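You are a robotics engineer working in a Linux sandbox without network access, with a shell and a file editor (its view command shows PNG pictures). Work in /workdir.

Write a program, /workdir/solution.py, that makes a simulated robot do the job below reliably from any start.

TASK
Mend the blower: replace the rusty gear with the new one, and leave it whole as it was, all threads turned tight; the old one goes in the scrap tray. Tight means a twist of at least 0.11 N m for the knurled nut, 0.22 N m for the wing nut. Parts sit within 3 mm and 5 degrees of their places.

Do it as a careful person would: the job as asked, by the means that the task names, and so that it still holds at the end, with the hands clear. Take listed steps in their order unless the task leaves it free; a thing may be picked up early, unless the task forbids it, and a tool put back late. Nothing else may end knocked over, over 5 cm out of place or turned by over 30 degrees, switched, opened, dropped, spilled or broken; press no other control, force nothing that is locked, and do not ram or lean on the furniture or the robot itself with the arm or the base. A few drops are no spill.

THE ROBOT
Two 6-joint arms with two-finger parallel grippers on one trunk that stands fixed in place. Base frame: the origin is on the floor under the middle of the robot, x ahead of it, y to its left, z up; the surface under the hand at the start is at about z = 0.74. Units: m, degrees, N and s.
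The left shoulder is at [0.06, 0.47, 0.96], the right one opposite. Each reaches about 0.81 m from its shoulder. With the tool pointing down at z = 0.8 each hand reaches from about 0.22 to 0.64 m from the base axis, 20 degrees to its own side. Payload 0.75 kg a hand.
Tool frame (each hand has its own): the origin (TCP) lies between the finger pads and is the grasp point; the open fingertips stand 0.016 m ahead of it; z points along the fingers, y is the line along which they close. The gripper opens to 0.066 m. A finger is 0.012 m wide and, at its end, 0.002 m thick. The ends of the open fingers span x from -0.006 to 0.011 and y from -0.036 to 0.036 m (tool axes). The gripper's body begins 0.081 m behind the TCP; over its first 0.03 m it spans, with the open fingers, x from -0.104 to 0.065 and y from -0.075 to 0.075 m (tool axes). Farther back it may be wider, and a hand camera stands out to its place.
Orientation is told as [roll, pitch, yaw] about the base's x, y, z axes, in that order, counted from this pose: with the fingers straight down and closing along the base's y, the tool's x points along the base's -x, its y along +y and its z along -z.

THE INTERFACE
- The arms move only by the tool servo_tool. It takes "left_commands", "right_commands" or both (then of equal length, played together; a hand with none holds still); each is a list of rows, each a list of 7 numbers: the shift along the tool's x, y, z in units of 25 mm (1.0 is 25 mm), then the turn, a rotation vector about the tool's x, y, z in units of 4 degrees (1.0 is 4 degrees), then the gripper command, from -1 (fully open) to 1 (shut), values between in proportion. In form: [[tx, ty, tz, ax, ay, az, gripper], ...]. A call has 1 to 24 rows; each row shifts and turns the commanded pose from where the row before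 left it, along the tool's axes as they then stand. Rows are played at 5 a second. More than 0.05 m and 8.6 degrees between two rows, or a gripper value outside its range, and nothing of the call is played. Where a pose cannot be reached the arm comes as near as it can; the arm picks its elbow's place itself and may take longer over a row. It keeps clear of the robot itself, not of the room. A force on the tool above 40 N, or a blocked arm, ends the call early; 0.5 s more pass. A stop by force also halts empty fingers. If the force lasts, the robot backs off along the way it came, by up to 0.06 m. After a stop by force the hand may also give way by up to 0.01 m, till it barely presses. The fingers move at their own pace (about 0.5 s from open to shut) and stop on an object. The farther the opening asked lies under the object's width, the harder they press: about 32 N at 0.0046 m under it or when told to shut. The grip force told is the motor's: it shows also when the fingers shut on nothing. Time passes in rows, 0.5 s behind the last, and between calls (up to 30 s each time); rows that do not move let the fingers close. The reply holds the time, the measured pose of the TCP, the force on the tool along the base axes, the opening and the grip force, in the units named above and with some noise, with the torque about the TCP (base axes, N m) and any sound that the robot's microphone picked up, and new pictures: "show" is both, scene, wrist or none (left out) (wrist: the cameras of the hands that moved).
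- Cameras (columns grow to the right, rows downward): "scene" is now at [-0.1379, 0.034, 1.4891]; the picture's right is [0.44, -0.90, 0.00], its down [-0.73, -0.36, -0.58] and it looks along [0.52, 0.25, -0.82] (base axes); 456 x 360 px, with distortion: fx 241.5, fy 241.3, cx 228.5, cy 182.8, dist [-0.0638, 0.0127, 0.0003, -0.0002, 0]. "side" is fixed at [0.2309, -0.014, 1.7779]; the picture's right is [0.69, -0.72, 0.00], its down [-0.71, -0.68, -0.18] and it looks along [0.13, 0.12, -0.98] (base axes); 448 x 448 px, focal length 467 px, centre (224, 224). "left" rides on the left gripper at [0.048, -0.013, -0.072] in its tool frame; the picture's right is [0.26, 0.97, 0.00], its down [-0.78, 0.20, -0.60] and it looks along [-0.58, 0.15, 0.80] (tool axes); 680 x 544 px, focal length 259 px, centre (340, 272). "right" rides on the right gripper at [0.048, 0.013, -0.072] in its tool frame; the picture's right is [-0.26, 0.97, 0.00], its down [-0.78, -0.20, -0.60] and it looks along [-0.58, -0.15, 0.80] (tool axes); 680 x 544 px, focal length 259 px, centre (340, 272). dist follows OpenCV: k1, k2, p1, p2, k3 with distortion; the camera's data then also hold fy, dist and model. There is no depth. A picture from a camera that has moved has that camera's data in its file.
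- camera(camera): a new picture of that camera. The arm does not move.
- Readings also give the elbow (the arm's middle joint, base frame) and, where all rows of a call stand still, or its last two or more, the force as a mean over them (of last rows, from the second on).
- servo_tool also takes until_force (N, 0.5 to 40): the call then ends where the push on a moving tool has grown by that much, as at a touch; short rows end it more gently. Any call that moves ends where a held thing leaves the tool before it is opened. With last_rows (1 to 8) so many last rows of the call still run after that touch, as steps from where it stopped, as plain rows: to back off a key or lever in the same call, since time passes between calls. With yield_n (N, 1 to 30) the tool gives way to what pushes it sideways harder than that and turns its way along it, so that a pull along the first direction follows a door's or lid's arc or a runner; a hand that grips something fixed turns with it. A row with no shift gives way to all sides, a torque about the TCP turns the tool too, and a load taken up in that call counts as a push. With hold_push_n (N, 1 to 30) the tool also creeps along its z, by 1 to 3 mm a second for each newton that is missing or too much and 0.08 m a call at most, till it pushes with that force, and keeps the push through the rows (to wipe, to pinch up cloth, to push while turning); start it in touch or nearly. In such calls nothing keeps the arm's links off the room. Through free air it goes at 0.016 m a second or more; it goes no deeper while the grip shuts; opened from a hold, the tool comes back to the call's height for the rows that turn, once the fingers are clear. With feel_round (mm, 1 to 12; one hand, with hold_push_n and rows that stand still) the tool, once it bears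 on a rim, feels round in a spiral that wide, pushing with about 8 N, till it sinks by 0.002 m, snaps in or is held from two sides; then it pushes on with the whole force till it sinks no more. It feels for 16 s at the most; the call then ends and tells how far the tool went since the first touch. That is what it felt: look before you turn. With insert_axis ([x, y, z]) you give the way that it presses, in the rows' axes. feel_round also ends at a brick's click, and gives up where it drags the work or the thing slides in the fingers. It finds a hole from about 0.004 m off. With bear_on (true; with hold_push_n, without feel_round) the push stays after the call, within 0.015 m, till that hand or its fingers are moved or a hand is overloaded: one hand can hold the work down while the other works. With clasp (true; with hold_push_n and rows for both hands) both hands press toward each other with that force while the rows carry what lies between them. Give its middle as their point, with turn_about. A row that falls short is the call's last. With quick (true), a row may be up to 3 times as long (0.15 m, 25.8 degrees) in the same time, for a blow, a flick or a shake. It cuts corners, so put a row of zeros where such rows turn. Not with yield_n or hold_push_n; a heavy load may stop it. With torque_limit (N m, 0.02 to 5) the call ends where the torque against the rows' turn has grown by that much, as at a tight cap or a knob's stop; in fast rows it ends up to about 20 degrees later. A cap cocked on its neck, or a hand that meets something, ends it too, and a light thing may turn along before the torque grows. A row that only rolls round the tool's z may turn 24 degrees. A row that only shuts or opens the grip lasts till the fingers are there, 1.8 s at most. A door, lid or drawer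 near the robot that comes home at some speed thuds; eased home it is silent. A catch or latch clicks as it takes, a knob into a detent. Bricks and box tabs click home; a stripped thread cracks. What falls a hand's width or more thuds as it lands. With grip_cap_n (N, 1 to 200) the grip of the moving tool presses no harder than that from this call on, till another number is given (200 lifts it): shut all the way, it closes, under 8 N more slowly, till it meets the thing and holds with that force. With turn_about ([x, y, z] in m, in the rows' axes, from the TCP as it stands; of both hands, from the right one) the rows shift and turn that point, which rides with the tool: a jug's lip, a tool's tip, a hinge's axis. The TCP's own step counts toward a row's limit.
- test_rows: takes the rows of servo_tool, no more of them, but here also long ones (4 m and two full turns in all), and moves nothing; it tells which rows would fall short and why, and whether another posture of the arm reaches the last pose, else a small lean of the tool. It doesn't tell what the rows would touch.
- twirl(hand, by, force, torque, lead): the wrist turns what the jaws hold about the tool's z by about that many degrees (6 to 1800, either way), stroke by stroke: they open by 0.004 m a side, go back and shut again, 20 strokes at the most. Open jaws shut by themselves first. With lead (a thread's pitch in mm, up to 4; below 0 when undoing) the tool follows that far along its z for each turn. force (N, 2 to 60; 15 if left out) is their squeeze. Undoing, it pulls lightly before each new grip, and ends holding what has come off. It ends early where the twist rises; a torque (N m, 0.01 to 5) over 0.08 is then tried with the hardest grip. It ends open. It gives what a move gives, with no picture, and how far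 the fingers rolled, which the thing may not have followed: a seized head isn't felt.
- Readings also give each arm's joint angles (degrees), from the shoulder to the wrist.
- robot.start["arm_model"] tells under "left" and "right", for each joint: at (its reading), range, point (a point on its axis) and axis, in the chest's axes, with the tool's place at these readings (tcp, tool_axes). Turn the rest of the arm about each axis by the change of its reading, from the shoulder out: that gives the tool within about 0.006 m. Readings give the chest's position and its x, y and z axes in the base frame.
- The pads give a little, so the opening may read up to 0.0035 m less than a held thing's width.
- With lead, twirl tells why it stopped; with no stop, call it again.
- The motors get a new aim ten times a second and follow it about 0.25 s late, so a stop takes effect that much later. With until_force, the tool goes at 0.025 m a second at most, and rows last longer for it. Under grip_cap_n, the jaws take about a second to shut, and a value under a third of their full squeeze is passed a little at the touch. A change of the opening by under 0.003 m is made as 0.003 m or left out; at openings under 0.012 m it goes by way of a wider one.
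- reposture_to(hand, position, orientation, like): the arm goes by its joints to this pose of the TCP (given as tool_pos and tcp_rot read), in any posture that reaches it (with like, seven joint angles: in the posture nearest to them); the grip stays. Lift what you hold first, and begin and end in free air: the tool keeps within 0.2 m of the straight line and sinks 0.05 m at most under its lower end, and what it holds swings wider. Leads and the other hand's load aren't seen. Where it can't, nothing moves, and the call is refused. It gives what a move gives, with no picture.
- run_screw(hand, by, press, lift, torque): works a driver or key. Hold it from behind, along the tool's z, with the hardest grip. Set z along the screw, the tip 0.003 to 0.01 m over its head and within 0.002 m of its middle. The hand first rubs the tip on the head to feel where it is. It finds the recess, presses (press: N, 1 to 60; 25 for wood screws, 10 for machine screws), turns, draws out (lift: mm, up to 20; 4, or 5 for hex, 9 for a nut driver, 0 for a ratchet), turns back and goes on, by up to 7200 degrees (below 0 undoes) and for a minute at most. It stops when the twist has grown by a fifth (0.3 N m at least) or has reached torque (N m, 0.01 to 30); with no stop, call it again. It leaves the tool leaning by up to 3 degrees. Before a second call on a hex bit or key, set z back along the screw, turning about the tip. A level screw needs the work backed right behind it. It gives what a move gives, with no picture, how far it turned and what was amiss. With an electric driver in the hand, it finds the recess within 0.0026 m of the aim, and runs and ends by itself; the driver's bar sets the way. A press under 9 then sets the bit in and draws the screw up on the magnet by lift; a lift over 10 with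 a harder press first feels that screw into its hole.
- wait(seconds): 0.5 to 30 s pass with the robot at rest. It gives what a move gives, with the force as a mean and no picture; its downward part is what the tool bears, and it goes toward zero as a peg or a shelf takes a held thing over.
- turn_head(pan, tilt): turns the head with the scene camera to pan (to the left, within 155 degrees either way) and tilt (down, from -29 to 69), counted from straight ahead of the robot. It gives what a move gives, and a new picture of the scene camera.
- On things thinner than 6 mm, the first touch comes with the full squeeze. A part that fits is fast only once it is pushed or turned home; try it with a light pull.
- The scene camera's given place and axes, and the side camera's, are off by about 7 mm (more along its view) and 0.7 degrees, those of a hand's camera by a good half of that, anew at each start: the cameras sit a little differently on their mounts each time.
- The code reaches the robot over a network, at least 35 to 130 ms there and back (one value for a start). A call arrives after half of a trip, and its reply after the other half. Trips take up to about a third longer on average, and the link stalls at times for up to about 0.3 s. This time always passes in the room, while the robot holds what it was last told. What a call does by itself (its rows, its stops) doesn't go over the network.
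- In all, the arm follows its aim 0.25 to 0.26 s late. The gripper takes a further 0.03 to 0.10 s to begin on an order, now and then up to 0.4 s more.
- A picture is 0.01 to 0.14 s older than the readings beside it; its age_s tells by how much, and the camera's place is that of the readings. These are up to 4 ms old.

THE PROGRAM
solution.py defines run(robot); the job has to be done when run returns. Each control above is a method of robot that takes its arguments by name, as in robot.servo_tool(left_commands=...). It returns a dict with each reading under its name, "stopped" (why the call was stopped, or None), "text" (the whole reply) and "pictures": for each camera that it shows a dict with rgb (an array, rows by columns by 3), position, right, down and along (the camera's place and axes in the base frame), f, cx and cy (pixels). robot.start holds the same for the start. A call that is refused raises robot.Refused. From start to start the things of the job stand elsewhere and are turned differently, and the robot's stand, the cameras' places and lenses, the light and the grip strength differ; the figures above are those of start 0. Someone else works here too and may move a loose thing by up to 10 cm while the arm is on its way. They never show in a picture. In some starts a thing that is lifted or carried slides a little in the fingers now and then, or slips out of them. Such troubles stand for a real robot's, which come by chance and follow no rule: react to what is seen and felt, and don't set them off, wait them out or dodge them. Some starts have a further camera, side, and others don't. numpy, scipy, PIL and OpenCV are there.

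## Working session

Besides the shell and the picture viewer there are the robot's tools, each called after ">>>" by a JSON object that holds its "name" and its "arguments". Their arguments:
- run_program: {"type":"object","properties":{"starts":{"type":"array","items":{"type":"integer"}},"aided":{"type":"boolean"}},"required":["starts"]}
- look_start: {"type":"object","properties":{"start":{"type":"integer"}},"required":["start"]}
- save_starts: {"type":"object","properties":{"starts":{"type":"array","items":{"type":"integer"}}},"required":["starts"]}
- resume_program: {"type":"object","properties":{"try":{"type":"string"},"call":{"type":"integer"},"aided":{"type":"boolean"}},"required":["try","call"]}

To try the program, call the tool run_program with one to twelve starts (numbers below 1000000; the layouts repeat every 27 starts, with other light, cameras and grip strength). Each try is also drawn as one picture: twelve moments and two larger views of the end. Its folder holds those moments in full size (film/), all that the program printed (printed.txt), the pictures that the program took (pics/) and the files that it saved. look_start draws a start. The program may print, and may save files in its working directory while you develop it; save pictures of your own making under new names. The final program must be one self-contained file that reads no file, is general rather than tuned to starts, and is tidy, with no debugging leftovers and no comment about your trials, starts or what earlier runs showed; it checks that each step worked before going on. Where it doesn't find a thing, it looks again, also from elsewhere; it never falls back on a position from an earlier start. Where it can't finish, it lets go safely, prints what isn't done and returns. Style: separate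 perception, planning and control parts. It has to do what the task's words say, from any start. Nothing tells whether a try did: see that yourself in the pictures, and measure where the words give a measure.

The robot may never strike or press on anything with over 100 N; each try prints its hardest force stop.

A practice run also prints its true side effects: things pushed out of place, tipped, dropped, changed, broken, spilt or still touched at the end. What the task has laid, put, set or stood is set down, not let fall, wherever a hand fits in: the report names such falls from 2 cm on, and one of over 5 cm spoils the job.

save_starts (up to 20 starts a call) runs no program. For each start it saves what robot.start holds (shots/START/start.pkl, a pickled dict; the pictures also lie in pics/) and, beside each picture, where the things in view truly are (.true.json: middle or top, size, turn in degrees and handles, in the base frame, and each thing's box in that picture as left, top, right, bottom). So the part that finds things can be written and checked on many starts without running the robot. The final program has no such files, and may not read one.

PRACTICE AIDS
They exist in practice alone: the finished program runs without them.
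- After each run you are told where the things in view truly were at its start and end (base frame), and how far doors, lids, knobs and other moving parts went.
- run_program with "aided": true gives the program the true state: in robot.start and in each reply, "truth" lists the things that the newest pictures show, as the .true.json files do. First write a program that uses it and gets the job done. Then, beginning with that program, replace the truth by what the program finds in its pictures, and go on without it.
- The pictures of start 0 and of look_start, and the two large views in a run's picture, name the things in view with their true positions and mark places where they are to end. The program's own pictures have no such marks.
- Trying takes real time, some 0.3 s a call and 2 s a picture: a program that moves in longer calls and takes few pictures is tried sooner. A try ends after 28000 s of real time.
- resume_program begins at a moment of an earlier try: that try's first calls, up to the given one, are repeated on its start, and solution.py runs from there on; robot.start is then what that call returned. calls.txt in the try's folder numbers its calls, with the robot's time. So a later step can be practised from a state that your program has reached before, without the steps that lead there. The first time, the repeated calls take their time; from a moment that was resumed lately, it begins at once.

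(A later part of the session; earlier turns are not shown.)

```bash
cd /workdir; wc -l src/* dev/h.py tools/rec.py; cat tools/mk.sh; cat src/00_head.py src/10_shape.py src/15_parts.py
```

```text
   107 src/00_head.py
   131 src/10_shape.py
   133 src/15_parts.py
   250 src/20_percept.py
   141 src/30_kin.py
   255 src/35_world.py
   135 src/40_plan.py
   217 src/50_control.py
   398 src/55_skills.py
   140 src/57_nuts.py
   101 src/60_job.py
   126 dev/h.py
    54 tools/rec.py
  2188 total
#!/bin/bash
cd /workdir; cat src/*.py "$@" > solution.py; python -c "import ast;ast.parse(open('solution.py').read())"; wc -l solution.py
"""Mend the forge blower: strip it down, swap the rusty gear for the new one and build it up again.

Lengths are in millimetres and angles in degrees; a pose is a 4 x 4 matrix.
The parts of this file: geometry, shapes, perception, planning, control, and the job itself.
"""
import math
from collections import namedtuple
from functools import partial

import cv2
import numpy as np
from scipy.ndimage import distance_transform_edt
from scipy.spatial import ConvexHull
from scipy.spatial.transform import Rotation


# ======================================================================================
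# Geometry
# ======================================================================================

UP = np.array([0.0, 0.0, 1.0])
TOOL_DOWN = np.diag([-1.0, 1.0, -1.0])


def pose(position=(0, 0, 0), rotation=None):
    out = np.eye(4)
    out[:3, 3] = position
    if rotation is not None:
        out[:3, :3] = rotation
    return out


def turn(vector):
    return Rotation.from_rotvec(np.asarray(vector, float), degrees=True).as_matrix()


def turn_vector(rotation):
    return Rotation.from_matrix(rotation[:3, :3]).as_rotvec(degrees=True)


def upright(x, y, z, yaw=0.0):
    return pose((x, y, z), turn((0, 0, yaw)))


def inverse(frame):
    return pose(-frame[:3, :3].T @ frame[:3, 3], frame[:3, :3].T)


def apply(frame, points):
    return np.asarray(points, float) @ frame[:3, :3].T + frame[:3, 3]


def nudged(frame, step):
    """The frame shifted by step[:3] and turned about its own origin by step[3:], in its parent's axes."""
    return pose(frame[:3, 3] + step[:3], turn(step[3:]) @ frame[:3, :3])


def difference(frame, reference):
    """The step that nudges the reference into the frame."""
    return np.r_[frame[:3, 3] - reference[:3, 3], turn_vector(frame[:3, :3] @ reference[:3, :3].T)]


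def yaw_of(frame):
    return math.degrees(math.atan2(frame[1, 0] - frame[0, 1], frame[0, 0] + frame[1, 1]))


def tool_at(position, heading):
    """The pose of a tool that points straight down."""
    return pose(position, turn((0, 0, heading)) @ TOOL_DOWN)


def heading_of(tool):
    return yaw_of(tool[:3, :3] @ TOOL_DOWN)


def raised(frame, height):
    return pose(frame[:3, 3] + UP * height, frame[:3, :3])


def tilt_of(frame):
    return math.degrees(math.acos(np.clip(frame[2, 2], -1, 1)))


def wrap(angle, period=360.0):
    return (angle + period / 2) % period - period / 2


def unit(vectors):
    vectors = np.asarray(vectors, float)
    return vectors / np.maximum(np.linalg.norm(vectors, axis=-1, keepdims=True), 1e-12)


def norm(vector):
    return float(np.linalg.norm(vector))


def ring(radius, count, centre=(0, 0), start=0.0):
    angles = np.radians(start + np.arange(count) * 360.0 / count)
    return np.c_[np.cos(angles), np.sin(angles)] * radius + centre


def rectangle(x0, x1, y0, y1):
    return np.array([[x0, y0], [x1, y0], [x1, y1], [x0, y1]], float)


def at_height(outline, z):
    return np.c_[outline, np.full(len(outline), float(z))]


# ======================================================================================
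# Shapes
# ======================================================================================

# How each material looks beside the wooden table top: the shift of its hue, as log(red / green) and
# log(blue / green), how far that may stray, and its least and greatest relative brightness.
TABLE_HUE = (0.15, -0.29)
MATERIALS = {
    'table': (0.0, 0.0, 0.08, 0.3, 1.6), 'green': (-0.39, 0.13, 0.12, 0.15, 1.4),
    'label': (0.03, -0.34, 0.13, 0.4, 1.8), 'bolt': (-0.10, 0.21, 0.13, 0.15, 2.0),
    'steel': (-0.14, 0.26, 0.10, 0.15, 2.5), 'iron': (-0.15, 0.29, 0.10, 0.05, 1.0),
    'brass': (0.05, -0.46, 0.17, 0.15, 2.8), 'rust': (0.13, 0.08, 0.12, 0.15, 1.2),
    'handle': (0.27, -0.2, 0.15, 0.2, 1.8), 'red': (0.75, 0.3, 0.25, 0.2, 1.6),
    'paper': (-0.11, 0.18, 0.07, 1.3, 4.0), 'finger': (-0.15, 0.26, 0.12, 0.01, 0.45),
    'mirror': (-0.08, 0.06, 1.0, 0.15, 1.3), 'hole': (0.0, 0.0, 9.0, 0.01, 9.0), 'unknown': (0.0, 0.0, 9.0, 0.01, 9.0),
}
MATERIAL = {name: index for index, name in enumerate(MATERIALS)}
LOOKS = np.array(list(MATERIALS.values()))


class Shape:
    """A rigid body: convex solids, which hide things, and the edges that show in a picture."""

    def __init__(self):
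        self.solids, self.cones = [], []
        self.corners, self.points, self.steps = np.zeros((3, 0, 3))

    def solid(self, corners, material):
        corners = np.asarray(corners, float)
        planes = np.unique(ConvexHull(corners).equations.round(6), axis=0)
        centre = corners.mean(axis=0)
        radius = np.linalg.norm(corners - centre, axis=1).max()
        self.solids.append((planes, MATERIAL[material], centre, radius))
        if material != 'unknown':
            self.corners = np.vstack([self.corners, corners])

    def line(self, start, end, spacing=1.2):
        start, end = np.asarray(start, float), np.asarray(end, float)
        count = max(1, int(norm(end - start) / spacing + 0.37))
        step = (end - start) / count
        self.points = np.vstack([self.points, start + np.outer(np.arange(count) + 0.5, step)])
        self.steps = np.vstack([self.steps, np.tile(step, (count, 1))])

    def loop(self, corners, spacing=1.2):
        for start, end in zip(corners, np.roll(corners, -1, axis=0)):
            self.line(start, end, spacing)

    def circle(self, radius, z, centre=(0, 0)):
        count = 180 if radius > 40 else 72 if radius > 7 else 24
        self.points = np.vstack([self.points, at_height(ring(radius, count, centre), z)])
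        self.steps = np.vstack([self.steps, at_height(ring(radius * 2 * math.pi / count, count, start=90), 0)])

    def prism(self, outline, z0, z1, material, edges=True, spacing=1.2):
        low, high = at_height(outline, z0), at_height(outline, z1)
        self.solid(np.vstack([low, high]), material)
        if edges:
            self.loop(high, spacing)
        if edges and z1 - z0 > 1:
            self.loop(low, spacing)
            for start, end in zip(low, high):
                self.line(start, end, spacing)

    def lathe(self, profile, material, centre=(0, 0), edges=True):
        """A body of revolution about a vertical axis; the profile lists (radius, z) from the bottom up."""
        for (r0, z0), (r1, z1) in zip(profile, profile[1:]):
            if z1 > z0:
                sides = 48 if r0 > 40 else 24 if r0 > 7 else 12
                self.solid(np.vstack([at_height(ring(r0, sides, centre), z0),
                                      at_height(ring(r1, sides, centre), z1)]), material)
                if edges:
                    self.cones.append((*centre, r0, z0, r1, z1))
        for radius, z in profile if edges else ():
            self.circle(radius, z, centre)

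    def hole(self, radius, z, centre=(0, 0), material='hole'):
        """A round patch on a level face: the mouth of a hole, or a face that looks unlike the body's sides."""
        lift = 0.05 if material == 'hole' else 0.02
        self.prism(ring(radius, 24, centre), z - 0.1, z + lift, material, edges=False)
        self.circle(radius, z, centre)

    def cog(self, teeth, z0, z1, material, underside, module=1.5):
        root, tip = module * (teeth / 2 - 1.25), module * (teeth / 2 + 1)
        tooth = np.array([[root - 0.1, -0.97 * module], [tip, -0.36 * module], [tip, 0.36 * module], [root - 0.1, 0.97 * module]])
        self.lathe([(root, z0), (root, z1)], material, edges=False)
        outline = []
        for angle in np.arange(teeth) * 360 / teeth:
            outline.extend(turned := tooth @ turn((0, 0, angle))[:2, :2].T)
            self.prism(turned, z0, z1, material, edges=False)
        self.loop(at_height(outline, z1), 1.5)
        if underside:
            self.loop(at_height(outline, z0), 1.5)
            self.hole(4.3, z0 + 0.05)

    def edges(self, eye):
        """Points on the edges and the steps along them, with the outlines of the cones as seen from the eye."""
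        points, steps = [self.points], [self.steps]
        for x, y, r0, z0, r1, z1 in self.cones:
            radius = r0 + (r1 - r0) * (eye[2] - z0) / (z1 - z0)
            spread = math.acos(np.clip(radius / max(math.hypot(eye[0] - x, eye[1] - y), 1e-6), -1, 1))
            count = max(1, int((z1 - z0) / 1.2 + 0.37))
            for side in (-spread, spread):
                angle = math.atan2(eye[1] - y, eye[0] - x) + side
                out = np.array([math.cos(angle), math.sin(angle)])
                step = np.r_[out * (r1 - r0), z1 - z0] / count
                points.append(np.r_[out * r0 + (x, y), z0] + np.outer(np.arange(count) + 0.5, step))
                steps.append(np.tile(step * (0.05 < spread < math.pi - 0.05), (count, 1)))
        return np.vstack(points), np.vstack(steps)


def cast(bodies, eye, directions):
    """Follows rays into (shape, pose) bodies; gives the distance, material and normal of each first hit."""
    distance = np.full(len(directions), np.inf)
    material = np.full(len(directions), MATERIAL['table'])
    normal = np.tile(UP, (len(directions), 1))
    for shape, frame in bodies:
        origin, rays = apply(inverse(frame), eye), directions @ frame[:3, :3]
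        for planes, kind, centre, radius in shape.solids:
            offset = centre - origin
            near = np.flatnonzero(offset @ offset - (rays @ offset) ** 2 < radius ** 2)
            if not len(near):
                continue
            slope = rays[near] @ planes[:, :3].T
            crossing = -(planes[:, :3] @ origin + planes[:, 3]) / np.where(np.abs(slope) < 1e-9, 1e-9, slope)
            entries = np.where(slope <= -1e-9, crossing, -np.inf)
            enter, leave = entries.max(axis=1), np.where(slope > -1e-9, crossing, np.inf).min(axis=1)
            hit = (enter < leave) & (enter > 0) & (enter < distance[near])
            distance[near[hit]], material[near[hit]] = enter[hit], kind
            normal[near[hit]] = planes[entries[hit].argmax(axis=1), :3] @ frame[:3, :3].T
    return distance, material, normal


TABLE_TOP = 740.0
POST_X, GEAR_X, FAN_X, STUD_XS, BRIDGE_X = -40.0, 0.5, 39.5, (-86.0, 70.0), -8.0
HANDLE_TOP, POST_TOP, SQUARE_TOP, HUB_TOP, STUD_TOP, PIN_TOP = 178.0, 140.2, 129.6, 118.0, 104.0, 93.0
WHEEL_HEIGHT, THREAD_PITCH = 67.6, 1.25


def finger_outline(opening, length=1.0):
    """The tapering ends of both fingers in the tool's frame; length is the share of the taper to model."""
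    shape = Shape()
    for side in (-1, 1):
        mirror, apart = np.array([1, side, 1]), np.array([0, opening / 2, 0])
        tip = (at_height(rectangle(-2.0, 7.9, 0.0, 1.9), FINGERTIP) + apart) * mirror
        root = (np.array([[-19.7, 4.8, -35], [18.4, 5.9, -35], [18.4, 23.4, -35], [-19.7, 23.4, -35]]) + apart) * mirror
        root = tip + (root - tip) * length
        rest = [(x, y, z) for x, z in ((24, -38), (24, -64), (-30, -64), (-21, -38)) for y in (5, 28)]
        shape.solid(np.vstack([tip, root]), 'finger')
        shape.solid(np.vstack([root, (rest + apart) * mirror]), 'unknown')
        shape.loop(tip, 1.0)
        for start, end in zip(tip[::2], root[::2]):
            shape.line(start, start + 0.8 * (end - start), 1.0)
    return shape


def finger_screen(side):
    """What one finger hides, with a small margin, from its inner face outward."""
    shape, mirror = Shape(), np.array([1, side, 1])
    waist = [(-21, 4.3, -35), (19, 5.2, -35), (19.5, 24.5, -35), (-21, 24.5, -35)]
    root = [(x, y, z) for x, z in ((24, -45), (24, -56), (19.5, -62), (19.5, -80), (-30, -60), (-30, -80))
            for y in (5.5, 27)]
    shape.solid(np.vstack([at_height(rectangle(-2.4, 8.3, -0.2, 2.2), FINGERTIP + 0.3), waist]) * mirror, 'unknown')
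    shape.solid(np.vstack([waist, root]) * mirror, 'unknown')
    return shape


def housing_shape():
    shape = Shape()
    shape.lathe([(97, 0), (101, 4), (101, 22), (106, 22), (106, 28), (101, 28), (101, 46), (97, 50)], 'green')
    for centre in ring(88, 8, start=22):
        shape.prism(ring(4.6, 6, centre, 30), 50, 53, 'bolt')
    shape.prism(rectangle(-35, 35, -72, -48), 50, 50.3, 'label')
    shape.solid([(x, 60 + y, 26 + z) for x in (40, 146) for y, z in ring(25, 12)], 'green')
    for x in STUD_XS:
        shape.lathe([(8, 50), (8, 86)], 'iron', (x, 0))
    for x, top in [(POST_X, POST_TOP), (GEAR_X, PIN_TOP), (FAN_X, PIN_TOP)] + [(x, STUD_TOP) for x in STUD_XS]:
        shape.lathe([(4, 50), (4, top - 1), (3, top)], 'mirror', (x, 0), False)
        shape.hole(3, top, (x, 0), 'steel')
    shape.lathe([(8.5, 50), (8.5, 62)], 'unknown', (POST_X, 0), False)
    shape.lathe([(14, 52), (14, 60)], 'unknown', (FAN_X, 0), False)
    return shape


def gear_shape(material, tipped):
    shape = Shape()
    shape.cog(36, 0, 8, material, tipped)
    shape.lathe([(12, 8), (12, 18)], 'unknown', edges=False)
    shape.lathe([(7.8, 18), (7.8, 33)], material)
    shape.hole(4.3, 33)
    return shape


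def wheel_shape(tipped):
    shape = Shape()
    shape.cog(40, 0, 8, 'iron', tipped)
    shape.lathe([(12, 8), (12, 56)], 'iron')
    shape.prism(rectangle(-7.85, 7.85, -7.85, 7.85), 56, WHEEL_HEIGHT, 'steel')
    shape.hole(4.7, WHEEL_HEIGHT)
    return shape


def bridge_shape(tipped):
    shape = Shape()
    shape.prism(rectangle(-92, 92, -19, 19), 0, 8, 'green')
    for x in (POST_X, GEAR_X, FAN_X, *STUD_XS):
        for z in (8, 0.05)[:1 + tipped]:
            shape.hole(12.55 if x == POST_X else 4.55, z, (x - BRIDGE_X, 0))
    return shape


def wing_nut_shape(tipped):
    shape, sides = Shape(), 'steel' if tipped else 'mirror'
    shape.lathe([(9.4, 0), (7.85, 11.7)], sides)
    shape.hole(7.85, 11.7, material='steel')
    shape.hole(4.35, 11.7)
    ear = np.array([(7.5, 11.2), (13, 22.6), (17.7, 24.2), (21.8, 21.5), (22.4, 16.4), (17.8, 8), (8, 2)])
    for side in (-1, 1):
        faces = np.array([[(side * x, y, z) for x, z in ear] for y in (-1.8, 1.8)])
        shape.solid(faces.reshape(-1, 3), sides)
        shape.solid(faces[:, :5].reshape(-1, 3) * (1, 0.97, 1) + (0, 0, 0.1), 'steel')
        for face in faces:
            for start, end in zip(face, face[1:]):
                shape.line(start, end)
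    return shape


def crank_shape(tipped):
    shape = Shape()
    shape.prism(rectangle(-15.8, 15.8, -15.8, 15.8), 0, 11.6, 'iron')
    for z in (11.5, -0.05)[:1 + tipped]:
        shape.prism(rectangle(-8.9, 8.9, -8.9, 8.9), z, z + 0.15, 'hole')
    shape.prism(rectangle(15.8, 88, -7.5, 7.5), 0, 7.8, 'iron')
    shape.lathe([(7.8, 8), (11.5, 38), (10.5, 54), (6, 58)], 'handle', (78.5, 0))
    return shape


def knurled_nut_shape(tipped):
    shape = Shape()
    foot = [(11.7, 0), (11.7, 3), (14.4, 3)] if tipped else [(13.6, 0)]
    shape.lathe(foot + [(15, 3.4), (15, 13), (13.3, 17)], 'brass')
    if tipped:
        shape.hole(4.3, 0.05)
    return shape


def tray_shape(_):
    shape = Shape()
    shape.prism(rectangle(-70, 70, -50, 50), 0, TRAY_FLOOR, 'red')
    for wall in ((-70, -67, -50, 50), (67, 70, -50, 50), (-70, 70, -50, -47), (-70, 70, 47, 50)):
        shape.prism(rectangle(*wall), TRAY_FLOOR, 28, 'red', edges=False)
    shape.loop(at_height(rectangle(-70, 70, -50, 50), 28), 2.5)
    return shape


def backdrop_shape():
    shape = Shape()
    shape.prism(rectangle(-600, 600, -600, 600), 200, 210, 'hole', edges=False)
    return shape


FINGERTIP, FULL_OPENING, TRAY_FLOOR = 16.0, 66.0, 4.0
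FINGER_SCREENS = {side: finger_screen(side) for side in (-1, 1)}
HOUSING, BACKDROP = housing_shape(), backdrop_shape()
```

```bash
cd /workdir; cat src/20_percept.py src/30_kin.py
```

```text
# ======================================================================================
# Perception
# ======================================================================================

def tones_of(colours):
    """The two hue figures and the log brightness of colours."""
    logs = np.log(np.asarray(colours, np.float32) + 6.0)
    brightness = np.log(np.mean(colours, axis=-1) + 1.0)
    return np.stack([logs[..., 0] - logs[..., 1], logs[..., 2] - logs[..., 1], brightness], axis=-1)


def table_tones(rgb):
    """How the table top looks in this picture; all other colours are judged against it."""
    tones = tones_of(cv2.blur(rgb, (5, 5))[::5, ::5]).reshape(-1, 3)
    tones, middle = tones[tones[:, 2] > math.log(35)], np.r_[TABLE_HUE, math.log(100)]
    for radius in (0.14, 0.11, 0.08, 0.06, 0.05):
        near = np.linalg.norm(tones[:, :2] - middle[:2], axis=1) < radius
        if near.sum() > 60:
            middle = np.median(tones[near], axis=0)
    return middle


class Picture:
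    """A picture with its lens; points are given in the camera's frame (right, down, along)."""

    def __init__(self, data):
        self.rgb = np.asarray(data['rgb'])[..., :3].astype(np.float32)
        self.focal = np.array([data['f'], data.get('fy', data['f'])], float)
        self.centre = np.array([data['cx'], data['cy']], float) - 0.5
        self.radial = np.asarray(data.get('dist', np.zeros(5)), float)[:2]
        axes = Rotation.from_matrix(np.array([data['right'], data['down'], data['along']], float).T)
        self.told = pose(np.asarray(data['position'], float) * 1000, axes.as_matrix())
        self.table, self.blurred = table_tones(self.rgb), cv2.GaussianBlur(self.rgb, (0, 0), 0.8)
        self.unblank()

    def project(self, points):
        flat = points[..., :2] / np.maximum(points[..., 2:], 1e-3)
        if self.radial.any():
            square = np.minimum((flat ** 2).sum(axis=-1, keepdims=True), 2.5)
            flat = flat * (1 + self.radial[0] * square + self.radial[1] * square ** 2)
        return flat * self.focal + self.centre

    def rays(self, pixels):
        seen = flat = (np.asarray(pixels, float) - self.centre) / self.focal
        for _ in range(6 if self.radial.any() else 0):
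            square = (flat ** 2).sum(axis=-1, keepdims=True)
            flat = seen / (1 + self.radial[0] * square + self.radial[1] * square ** 2)
        return unit(np.concatenate([flat, np.ones_like(flat[..., :1])], axis=-1))

    def inside(self, pixels, margin=0):
        height, width = self.rgb.shape[:2]
        return ((pixels >= margin) & (pixels <= np.array([width, height]) - 1 - margin)).all(axis=-1)

    def sample(self, pixels, image=None):
        """Values of the image at a two-dimensional array of pixels."""
        pixels = pixels.astype(np.float32)
        return cv2.remap(self.rgb if image is None else image, pixels[..., 0], pixels[..., 1],
                         cv2.INTER_LINEAR, borderMode=cv2.BORDER_REPLICATE)

    def likeness(self, colours, material):
        """From 0 to 1: how well colours suit a material."""
        look, tones = LOOKS[material], tones_of(colours) - self.table
        stray = ((tones[..., :2] - look[..., :2]) ** 2).sum(axis=-1) / look[..., 2] ** 2
        excess = tones[..., 2] - np.clip(tones[..., 2], np.log(look[..., 3]), np.log(look[..., 4]))
        return np.exp(-0.5 * (stray + (excess / 0.2) ** 2))

    def blank(self, bodies, least=0.0):
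        """Leaves out of later matches the bare table, and what these bodies cover if it has the least likeness to them."""
        height, width = self.rgb.shape[:2]
        grid = np.stack(np.meshgrid(np.arange(2, width, 5), np.arange(2, height, 5)), axis=-1)
        distance, material, _ = cast(bodies, np.zeros(3), self.rays(grid.reshape(-1, 2)))
        self.blanked, self.maps = np.zeros((height, width), bool), {}
        self.bare = self.likeness(self.blurred, MATERIAL['table'])
        for kind in np.unique(material[np.isfinite(distance)]):
            covered = cv2.dilate((material == kind).reshape(grid.shape[:2]).astype(np.uint8), np.ones((3, 3)))
            covered = cv2.resize(covered, (width, height), interpolation=cv2.INTER_NEAREST) > 0
            self.blanked[covered] |= self.likeness(self.blurred[covered], kind) >= least

    def unblank(self):
        self.blanked, self.bare, self.maps = False, 0.0, {}

    def shows(self, material, points, beyond=0.15):
        """The likeness to a material at the places where points appear; beyond, where they do not."""
        if material not in self.maps:
            self.maps[material] = np.where(self.blanked, beyond, self.likeness(self.blurred, material) * (1 - self.bare))
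        pixels = self.project(points)
        inside = self.inside(pixels) & (points[..., 2] > 5)
        column, row = np.moveaxis((pixels * inside[..., None]).round().astype(int), -1, 0)
        return np.where(inside, self.maps[material][row, column], beyond)


EDGE_VARIANCE = 6.0
Edges = namedtuple('Edges', 'index points pixels normals weights sides')
Fit = namedtuple('Fit', 'pose information support length')


def visible_edges(picture, shape, frame, others):
    """The edges of a shape that should show clearly, with the materials to both sides of each."""
    eye = np.zeros(3)
    points, steps = shape.edges(inverse(frame)[:3, 3])
    ahead = apply(frame, points)
    pixels = picture.project(ahead)
    along = picture.project(apply(frame, points + steps / 2)) - picture.project(apply(frame, points - steps / 2))
    length = np.linalg.norm(along, axis=1)
    index = np.flatnonzero((ahead[:, 2] > 10) & picture.inside(pixels, 4) & (length > 0.15))
    bodies = [(shape, frame)] + list(others)
    distance = cast(bodies, eye, unit(ahead[index]))[0]
    index = index[distance > np.linalg.norm(ahead[index], axis=1) - 0.6]
    normals = unit(along[index])[:, ::-1] * (1, -1)
    across = pixels[index, None] + normals[:, None] * np.array([-3.0, -1.0, 1.0, 3.0])[:, None]
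    _, material, facing = cast(bodies, eye, picture.rays(across.reshape(-1, 2)))
    material, facing = material.reshape(-1, 4), facing.reshape(-1, 4, 3)
    change = np.where(material[:, 1:] != material[:, :-1], 1.0,
                      0.4 * ((facing[:, 1:] * facing[:, :-1]).sum(axis=2) < 0.8))
    weights = change[:, 1] * (1 - 0.7 * change[:, 0]) * (1 - 0.7 * change[:, 2]) * np.minimum(length[index], 4)
    weights[(material == MATERIAL['unknown']).any(axis=1)] = 0
    keep = weights > 0
    index = index[keep]
    return Edges(index, points[index], pixels[index], normals[keep], weights[keep], material[keep, 1:3])


def find_edges(picture, edges, pixels, span):
    """Searches across each edge for the colour step that suits it; gives its offset and a confidence."""
    reach = int(2 * span) + 6
    offsets = np.arange(-reach, reach + 1) * 0.5
    line = pixels[:, None] + edges.normals[:, None] * offsets[:, None]
    aside = (edges.normals[:, ::-1] * (0.8, -0.8))[:, None]
    profile = (picture.sample(line - aside) + picture.sample(line) + picture.sample(line + aside)) / 3
    slope = cv2.filter2D(profile, -1, np.array([[-0.5, -1, -0.9, 0, 0.9, 1, 0.5]], np.float32) / 4.4)
    strength = np.linalg.norm(slope, axis=2)
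    middle, before, after = strength[:, 5:-5], strength[:, 4:-6], strength[:, 6:-4]
    low, high = profile[:, 1:-9], profile[:, 9:-1]
    suits = (picture.likeness(low, edges.sides[:, :1]) + 0.1) * (picture.likeness(high, edges.sides[:, 1:]) + 0.1)
    contrast = middle / (4 + 0.06 * (low + high).mean(axis=2))
    score = ((middle >= before) & (middle > after)) * suits * contrast ** 2 / (0.3 + contrast ** 2)
    best = (score * np.sqrt(contrast) * np.exp(-0.7 * (offsets[5:-5] / span) ** 2)).argmax(axis=1)
    pick = np.arange(len(best)), best
    bend = np.minimum(before[pick] + after[pick] - 2 * middle[pick], -1e-6)
    fine = np.clip(0.5 * (before[pick] - after[pick]) / bend, -0.5, 0.5)
    return offsets[5:-5][best] + 0.5 * fine, np.minimum(score[pick], 1.0)


def edge_slopes(picture, edges, frame):
    """How far each edge moves across itself in the picture for each component of a nudge."""
    ahead = apply(frame, edges.points)
    flat = edges.normals * picture.focal
    shift = np.c_[flat, -(flat * ahead[:, :2]).sum(axis=1) / ahead[:, 2]] / ahead[:, 2:]
    return np.c_[shift, np.radians(np.cross(ahead - frame[:3, 3], shift))]


def fit_shape(picture, shape, frame, prior, others=(), riders=(), spans=(6, 4, 2.5, 2), centre=None):
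    """Moves a shape (its pose in the camera's frame) until its edges lie on those of the picture.

    prior is the 6 x 6 information on a nudge away from centre. others hide it, as do riders, which move with it.
    """
    centre = frame if centre is None else centre
    information, support, length, edges, seen_at = np.zeros((6, 6)), 0.0, 0.0, None, None
    for span in spans:
        if edges is None or np.abs(picture.project(apply(frame, edges.points)) - edges.pixels).max() > 1.5:
            edges = visible_edges(picture, shape, frame, list(others) + [(s, frame @ f) for s, f in riders])
        if len(edges.index) < 8:
            return Fit(frame, np.zeros((6, 6)), 0.0, 0.0)
        seen_at = picture.project(apply(frame, edges.points))
        offsets, confidence = find_edges(picture, edges, seen_at, span)
        for scale in np.array([0.6, 0.4, 0.3, 0.22, 0.22]) * span:
            miss = offsets - ((picture.project(apply(frame, edges.points)) - seen_at) * edges.normals).sum(axis=1)
            weights = edges.weights * confidence / (1 + (miss / scale) ** 2) ** 2 / EDGE_VARIANCE
            slopes = edge_slopes(picture, edges, frame)
            information = slopes.T @ (slopes * weights[:, None])
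            pull = slopes.T @ (weights * miss) - prior @ difference(frame, centre)
            frame = nudged(frame, np.linalg.solve(information + prior * (1 + scale ** 2), pull))
        length = float((edges.weights * (confidence > 0.15) * (np.abs(miss) < 0.9)).sum())
        support = length / edges.weights.sum()
    return Fit(frame, information, support, length)


def square_angle(picture, frame):
    """How far the square on top of the crank wheel is turned against this pose of it; 0 if it does not show clearly."""
    angles = np.arange(-45, 45, 1.5)
    side = np.stack(np.meshgrid(np.arange(6, 9.9, 0.3), np.linspace(-5.5, 5.5, 12), WHEEL_HEIGHT, indexing='ij'), axis=-1)
    points = np.array([apply(frame @ upright(0, 0, 0, angle + quarter), side[:, :, 0])
                       for angle in angles for quarter in (0, 90, 180, 270)])
    lines = np.log(picture.sample(picture.project(points).reshape(-1, 12, 2)).mean(axis=2) + 10).mean(axis=1)
    lines = lines.reshape(len(angles), 4, -1)
    scores = np.abs(lines[..., 2:] - lines[..., :-2]).max(axis=2).sum(axis=1)
    return angles[scores.argmax()] if scores.max() > 2.1 * np.median(scores) else 0.0


def spread(shift, angle, axes=np.eye(3)):
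    """The information of independent errors along and about the given axes."""
    sigma = np.r_[np.broadcast_to(shift, 3), np.broadcast_to(angle, 3)]
    both = np.kron(np.eye(2), axes[:3, :3])
    return both @ np.diag(sigma ** -2.0) @ both.T


def stencil(picture, bodies, others, cells=40):
    """Points on the bodies and just round them, each with a material and a weight for or against it."""
    corners = np.vstack([apply(frame, shape.corners) for shape, frame in bodies])
    pixels = picture.project(corners[corners[:, 2] > 5]) if (corners[:, 2] > 5).any() else np.zeros((1, 2))
    low, high = np.clip([pixels.min(axis=0), pixels.max(axis=0)], 0, picture.rgb.shape[1::-1])
    step = max(math.sqrt(np.prod(high - low)) / cells, 0.7)
    grid = np.stack(np.meshgrid(*[np.arange(a - 3 * step, b + 3 * step, step) for a, b in zip(low, high)]), axis=-1)
    rays = picture.rays(grid.reshape(-1, 2))
    distance, material, _ = cast(bodies, np.zeros(3), rays)
    own = np.isfinite(distance)
    if not own.any():
        return np.zeros((0, 3)), np.zeros(0, int), np.zeros(0)
    gap, nearest = distance_transform_edt(~own.reshape(grid.shape[:2]), return_indices=True)
    nearest = np.ravel_multi_index(nearest, grid.shape[:2]).ravel()
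    distance, material = distance[nearest], material[nearest]
    cover, covering, _ = cast(others, np.zeros(3), rays)
    keep = (gap.ravel() < 3.1) & (cover > distance) & (LOOKS[material, 2] < 1) & (own | (covering != material))
    keep &= picture.inside(grid.reshape(-1, 2))
    weights = np.zeros(len(rays))
    for kind in np.unique(material[keep & own]):
        group = keep & own & (material == kind)
        weights[group] = group.sum() ** -0.5
    weights /= max(weights.sum(), 1e-9)
    weights[keep & ~own] = -0.8 / max((keep & ~own).sum(), 1)
    return rays[keep] * distance[keep, None], material[keep], weights[keep]


def stencil_scores(picture, points, material, weights, shifts):
    """How well a stencil's materials show at each of these shifts of it, up to 1."""
    return sum((picture.shows(kind, points[material == kind] + shifts[:, None]) @ weights[material == kind]
                for kind in np.unique(material)), np.zeros(len(shifts)))


def best_match(picture, bodies, others, frames, shifts, cells=40):
    """Tries the bodies (placed in each frame) at all shifts; gives the best score and its frame."""
    best = (-1.0, frames[0])
    for frame in frames:
        sample = stencil(picture, [(shape, frame @ place) for shape, place in bodies], others, cells)
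        if len(sample[0]) < 20:
            continue
        tried = shifts
        if len(shifts) > 300:
            tried = shifts[np.argsort(-stencil_scores(picture, *(column[::7] for column in sample), shifts))[:150]]
        values = stencil_scores(picture, *sample, tried)
        if values.max() > best[0]:
            best = (float(values.max()), pose(frame[:3, 3] + tried[values.argmax()], frame[:3, :3]))
    return best


def lattice(reach, step):
    """Points at regular steps within the given reach along each axis."""
    axes = [np.arange(-(extent // step), extent // step + 1) * step for extent in reach]
    return np.stack(np.meshgrid(*axes), axis=-1).reshape(-1, len(reach))


class Chain:
    """An arm's six joints as the robot's model tells them."""

    JOINTS = [0, 1, 3, 4, 5, 6]

    def __init__(self, start, side):
        model, chest = start['arm_model'][side], np.asarray(start['chest position'], float)
        self.zero = np.array(model['at'], float)[self.JOINTS]
        self.limits = np.array(model['range'], float)[self.JOINTS]
        self.points = (np.array(model['point'], float)[self.JOINTS] + chest) * 1000
        self.axes = unit(np.array(model['axis'], float)[self.JOINTS])
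        self.crosses = np.array([np.cross(np.eye(3), axis) for axis in self.axes])
        self.tool = pose((np.asarray(model['tcp']) + chest) * 1000,
                         Rotation.from_matrix(np.array(model['tool_axes']).T).as_matrix())
        self.shoulder, self.roll_sign = self.points[1], np.sign(self.axes[5] @ self.tool[:3, 2])
        self.wrist = apply(inverse(self.tool), self.points[4])
        self.span = norm(self.points[2] - self.shoulder) + norm(self.points[4] - self.points[2])

    def motion(self, joints, tip=np.eye(4)):
        """The pose of the tool (or of a tip that rides on it), and the nudge that a degree of each joint gives it."""
        frame, axes, points = np.eye(4), [], []
        for axis, point, cross, angle in zip(self.axes, self.points, self.crosses, np.radians(joints - self.zero)):
            axes.append(frame[:3, :3] @ axis)
            points.append(apply(frame, point))
            rotation = np.eye(3) + math.sin(angle) * cross + (1 - math.cos(angle)) * cross @ cross
            frame = frame @ pose(point - rotation @ point, rotation)
        frame = frame @ self.tool @ tip
        return frame, np.vstack([np.radians(np.cross(axes, frame[:3, 3] - points)).T, np.transpose(axes)])

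    def forward(self, joints):
        return self.motion(joints)[0]

    def solve(self, target, seed):
        joints = np.array(seed, float)
        for _ in range(40):
            frame, slopes = self.motion(joints)
            step = np.linalg.solve(slopes.T @ slopes + 1e-4 * np.eye(6), slopes.T @ difference(target, frame))
            joints += step * min(1.0, 15 / max(np.abs(step).max(), 1e-9))
            if np.abs(step).max() < 1e-3:
                break
        return joints

    def bearing(self, points):
        offset = np.asarray(points)[..., :2] - self.shoulder[:2]
        return np.degrees(np.arctan2(offset[..., 1], offset[..., 0]))

    def distance(self, points):
        return np.linalg.norm(np.asarray(points)[..., :2] - self.shoulder[:2], axis=-1)

    def swivel(self, tool):
        """About how far the wrist is rolled at this pose, counter-clockwise from above."""
        return wrap(heading_of(tool) - self.bearing(tool[:3, 3]))

    def reachable(self, tool, tip=np.eye(4)):
        """The pose, leaned about its tip as little as keeps the elbow a little bent."""
        axis = unit(np.cross(tool[:3, 3] - self.shoulder, UP))
        for angle in np.arange(0, 50, 0.2):
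            leaning = nudged(tool @ tip, np.r_[0, 0, 0, axis * angle]) @ inverse(tip)
            if norm(apply(leaning, self.wrist) - self.shoulder) <= self.span - 16:
                break
        return leaning


class Calibration:
    """Learns from sightings of the housing where an arm's tool and camera truly are (a Kalman filter)."""

    OFFSET, SAG, LOCAL, MOUNT, HOUSING = slice(0, 6), slice(6, 8), slice(8, 14), slice(14, 20), slice(20, 26)
    LOCAL_SPREAD = np.array([0.1, 0.12, 0.15, 0.25, 0.25, 0.25])

    def __init__(self, chain, mount, housing):
        self.chain, self.told_mount, self.first_housing = chain, mount, housing
        self.state, self.last_joints = np.zeros(26), None
        self.covariance = np.diag(np.r_[1.5, 1.5, 1.5, 4, 3, 3, 0.7, 0.7, self.LOCAL_SPREAD,
                                        4, 4, 4, 0.4, 0.4, 0.4, 30, 30, 1, 0.02, 0.02, 8] ** 2)

    @property
    def mount(self):
        return nudged(self.told_mount, self.state[self.MOUNT])

    @property
    def housing(self):
        return nudged(self.first_housing, self.state[self.HOUSING])

    def offsets(self, joints, state=None):
        state = self.state if state is None else state
        upper, fore = math.sin(math.radians(joints[1] + 11)), math.cos(math.radians(joints[1] + joints[2] - 90))
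        offsets = state[self.OFFSET] + state[self.LOCAL]
        offsets[1:3] += state[self.SAG] * (0.6 * upper + 0.5 * fore - 0.7, fore - 1.0)
        return offsets

    def tool(self, joints, state=None):
        return self.chain.forward(joints + self.offsets(joints, state))

    def joints_for(self, tool, seed):
        true_joints = self.chain.solve(tool, seed + self.offsets(seed))
        return true_joints - self.offsets(true_joints - self.offsets(seed))

    def housing_in_camera(self, joints, state):
        camera = self.tool(joints, state) @ nudged(self.told_mount, state[self.MOUNT])
        return inverse(camera) @ nudged(self.first_housing, state[self.HOUSING])

    def slopes(self, predict, state):
        here = predict(state)
        return here, np.array([difference(predict(state + step), here) for step in np.eye(26) * 0.01]).T * 100

    def moved_to(self, joints):
        """Forgets the errors that belong to the posture just left."""
        if self.last_joints is not None:
            kept = np.ones(26)
            kept[self.LOCAL] = math.exp(-norm((joints - self.last_joints) / (25, 25, 40, 30, 30, 120)) - 0.03)
            self.state *= kept
            self.covariance *= np.outer(kept, kept)
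            self.covariance[self.LOCAL, self.LOCAL] += np.diag(self.LOCAL_SPREAD ** 2 * (1 - kept[self.LOCAL] ** 2))
        self.last_joints = joints

    def doubted(self, doubt):
        """The covariance if the housing may have slid by so many millimetres."""
        return self.covariance + np.diag(np.r_[np.zeros(20), doubt, doubt, 0, 0, 0, doubt / 2] ** 2)

    def expect_housing(self, joints, doubt):
        """Where the housing should appear from these joint readings, and the covariance of that."""
        expected, slopes = self.slopes(lambda state: self.housing_in_camera(joints, state), self.state)
        return expected, slopes @ self.doubted(doubt) @ slopes.T

    def update(self, predict, fit):
        state, prior = self.state, np.linalg.inv(self.covariance)
        for _ in range(3):
            expected, slopes = self.slopes(predict, state)
            information = prior + slopes.T @ fit.information @ slopes
            pull = slopes.T @ fit.information @ difference(fit.pose, expected) - prior @ (state - self.state)
            state = state + np.linalg.solve(information, pull)
        self.state, self.covariance = state, np.linalg.inv(information)

    def saw_housing(self, joints, fit, doubt):
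        self.covariance = self.doubted(doubt)
        self.update(lambda state: self.housing_in_camera(joints, state), fit)

    def saw_fingers(self, fit):
        self.update(lambda state: inverse(nudged(self.told_mount, state[self.MOUNT])), fit)
```

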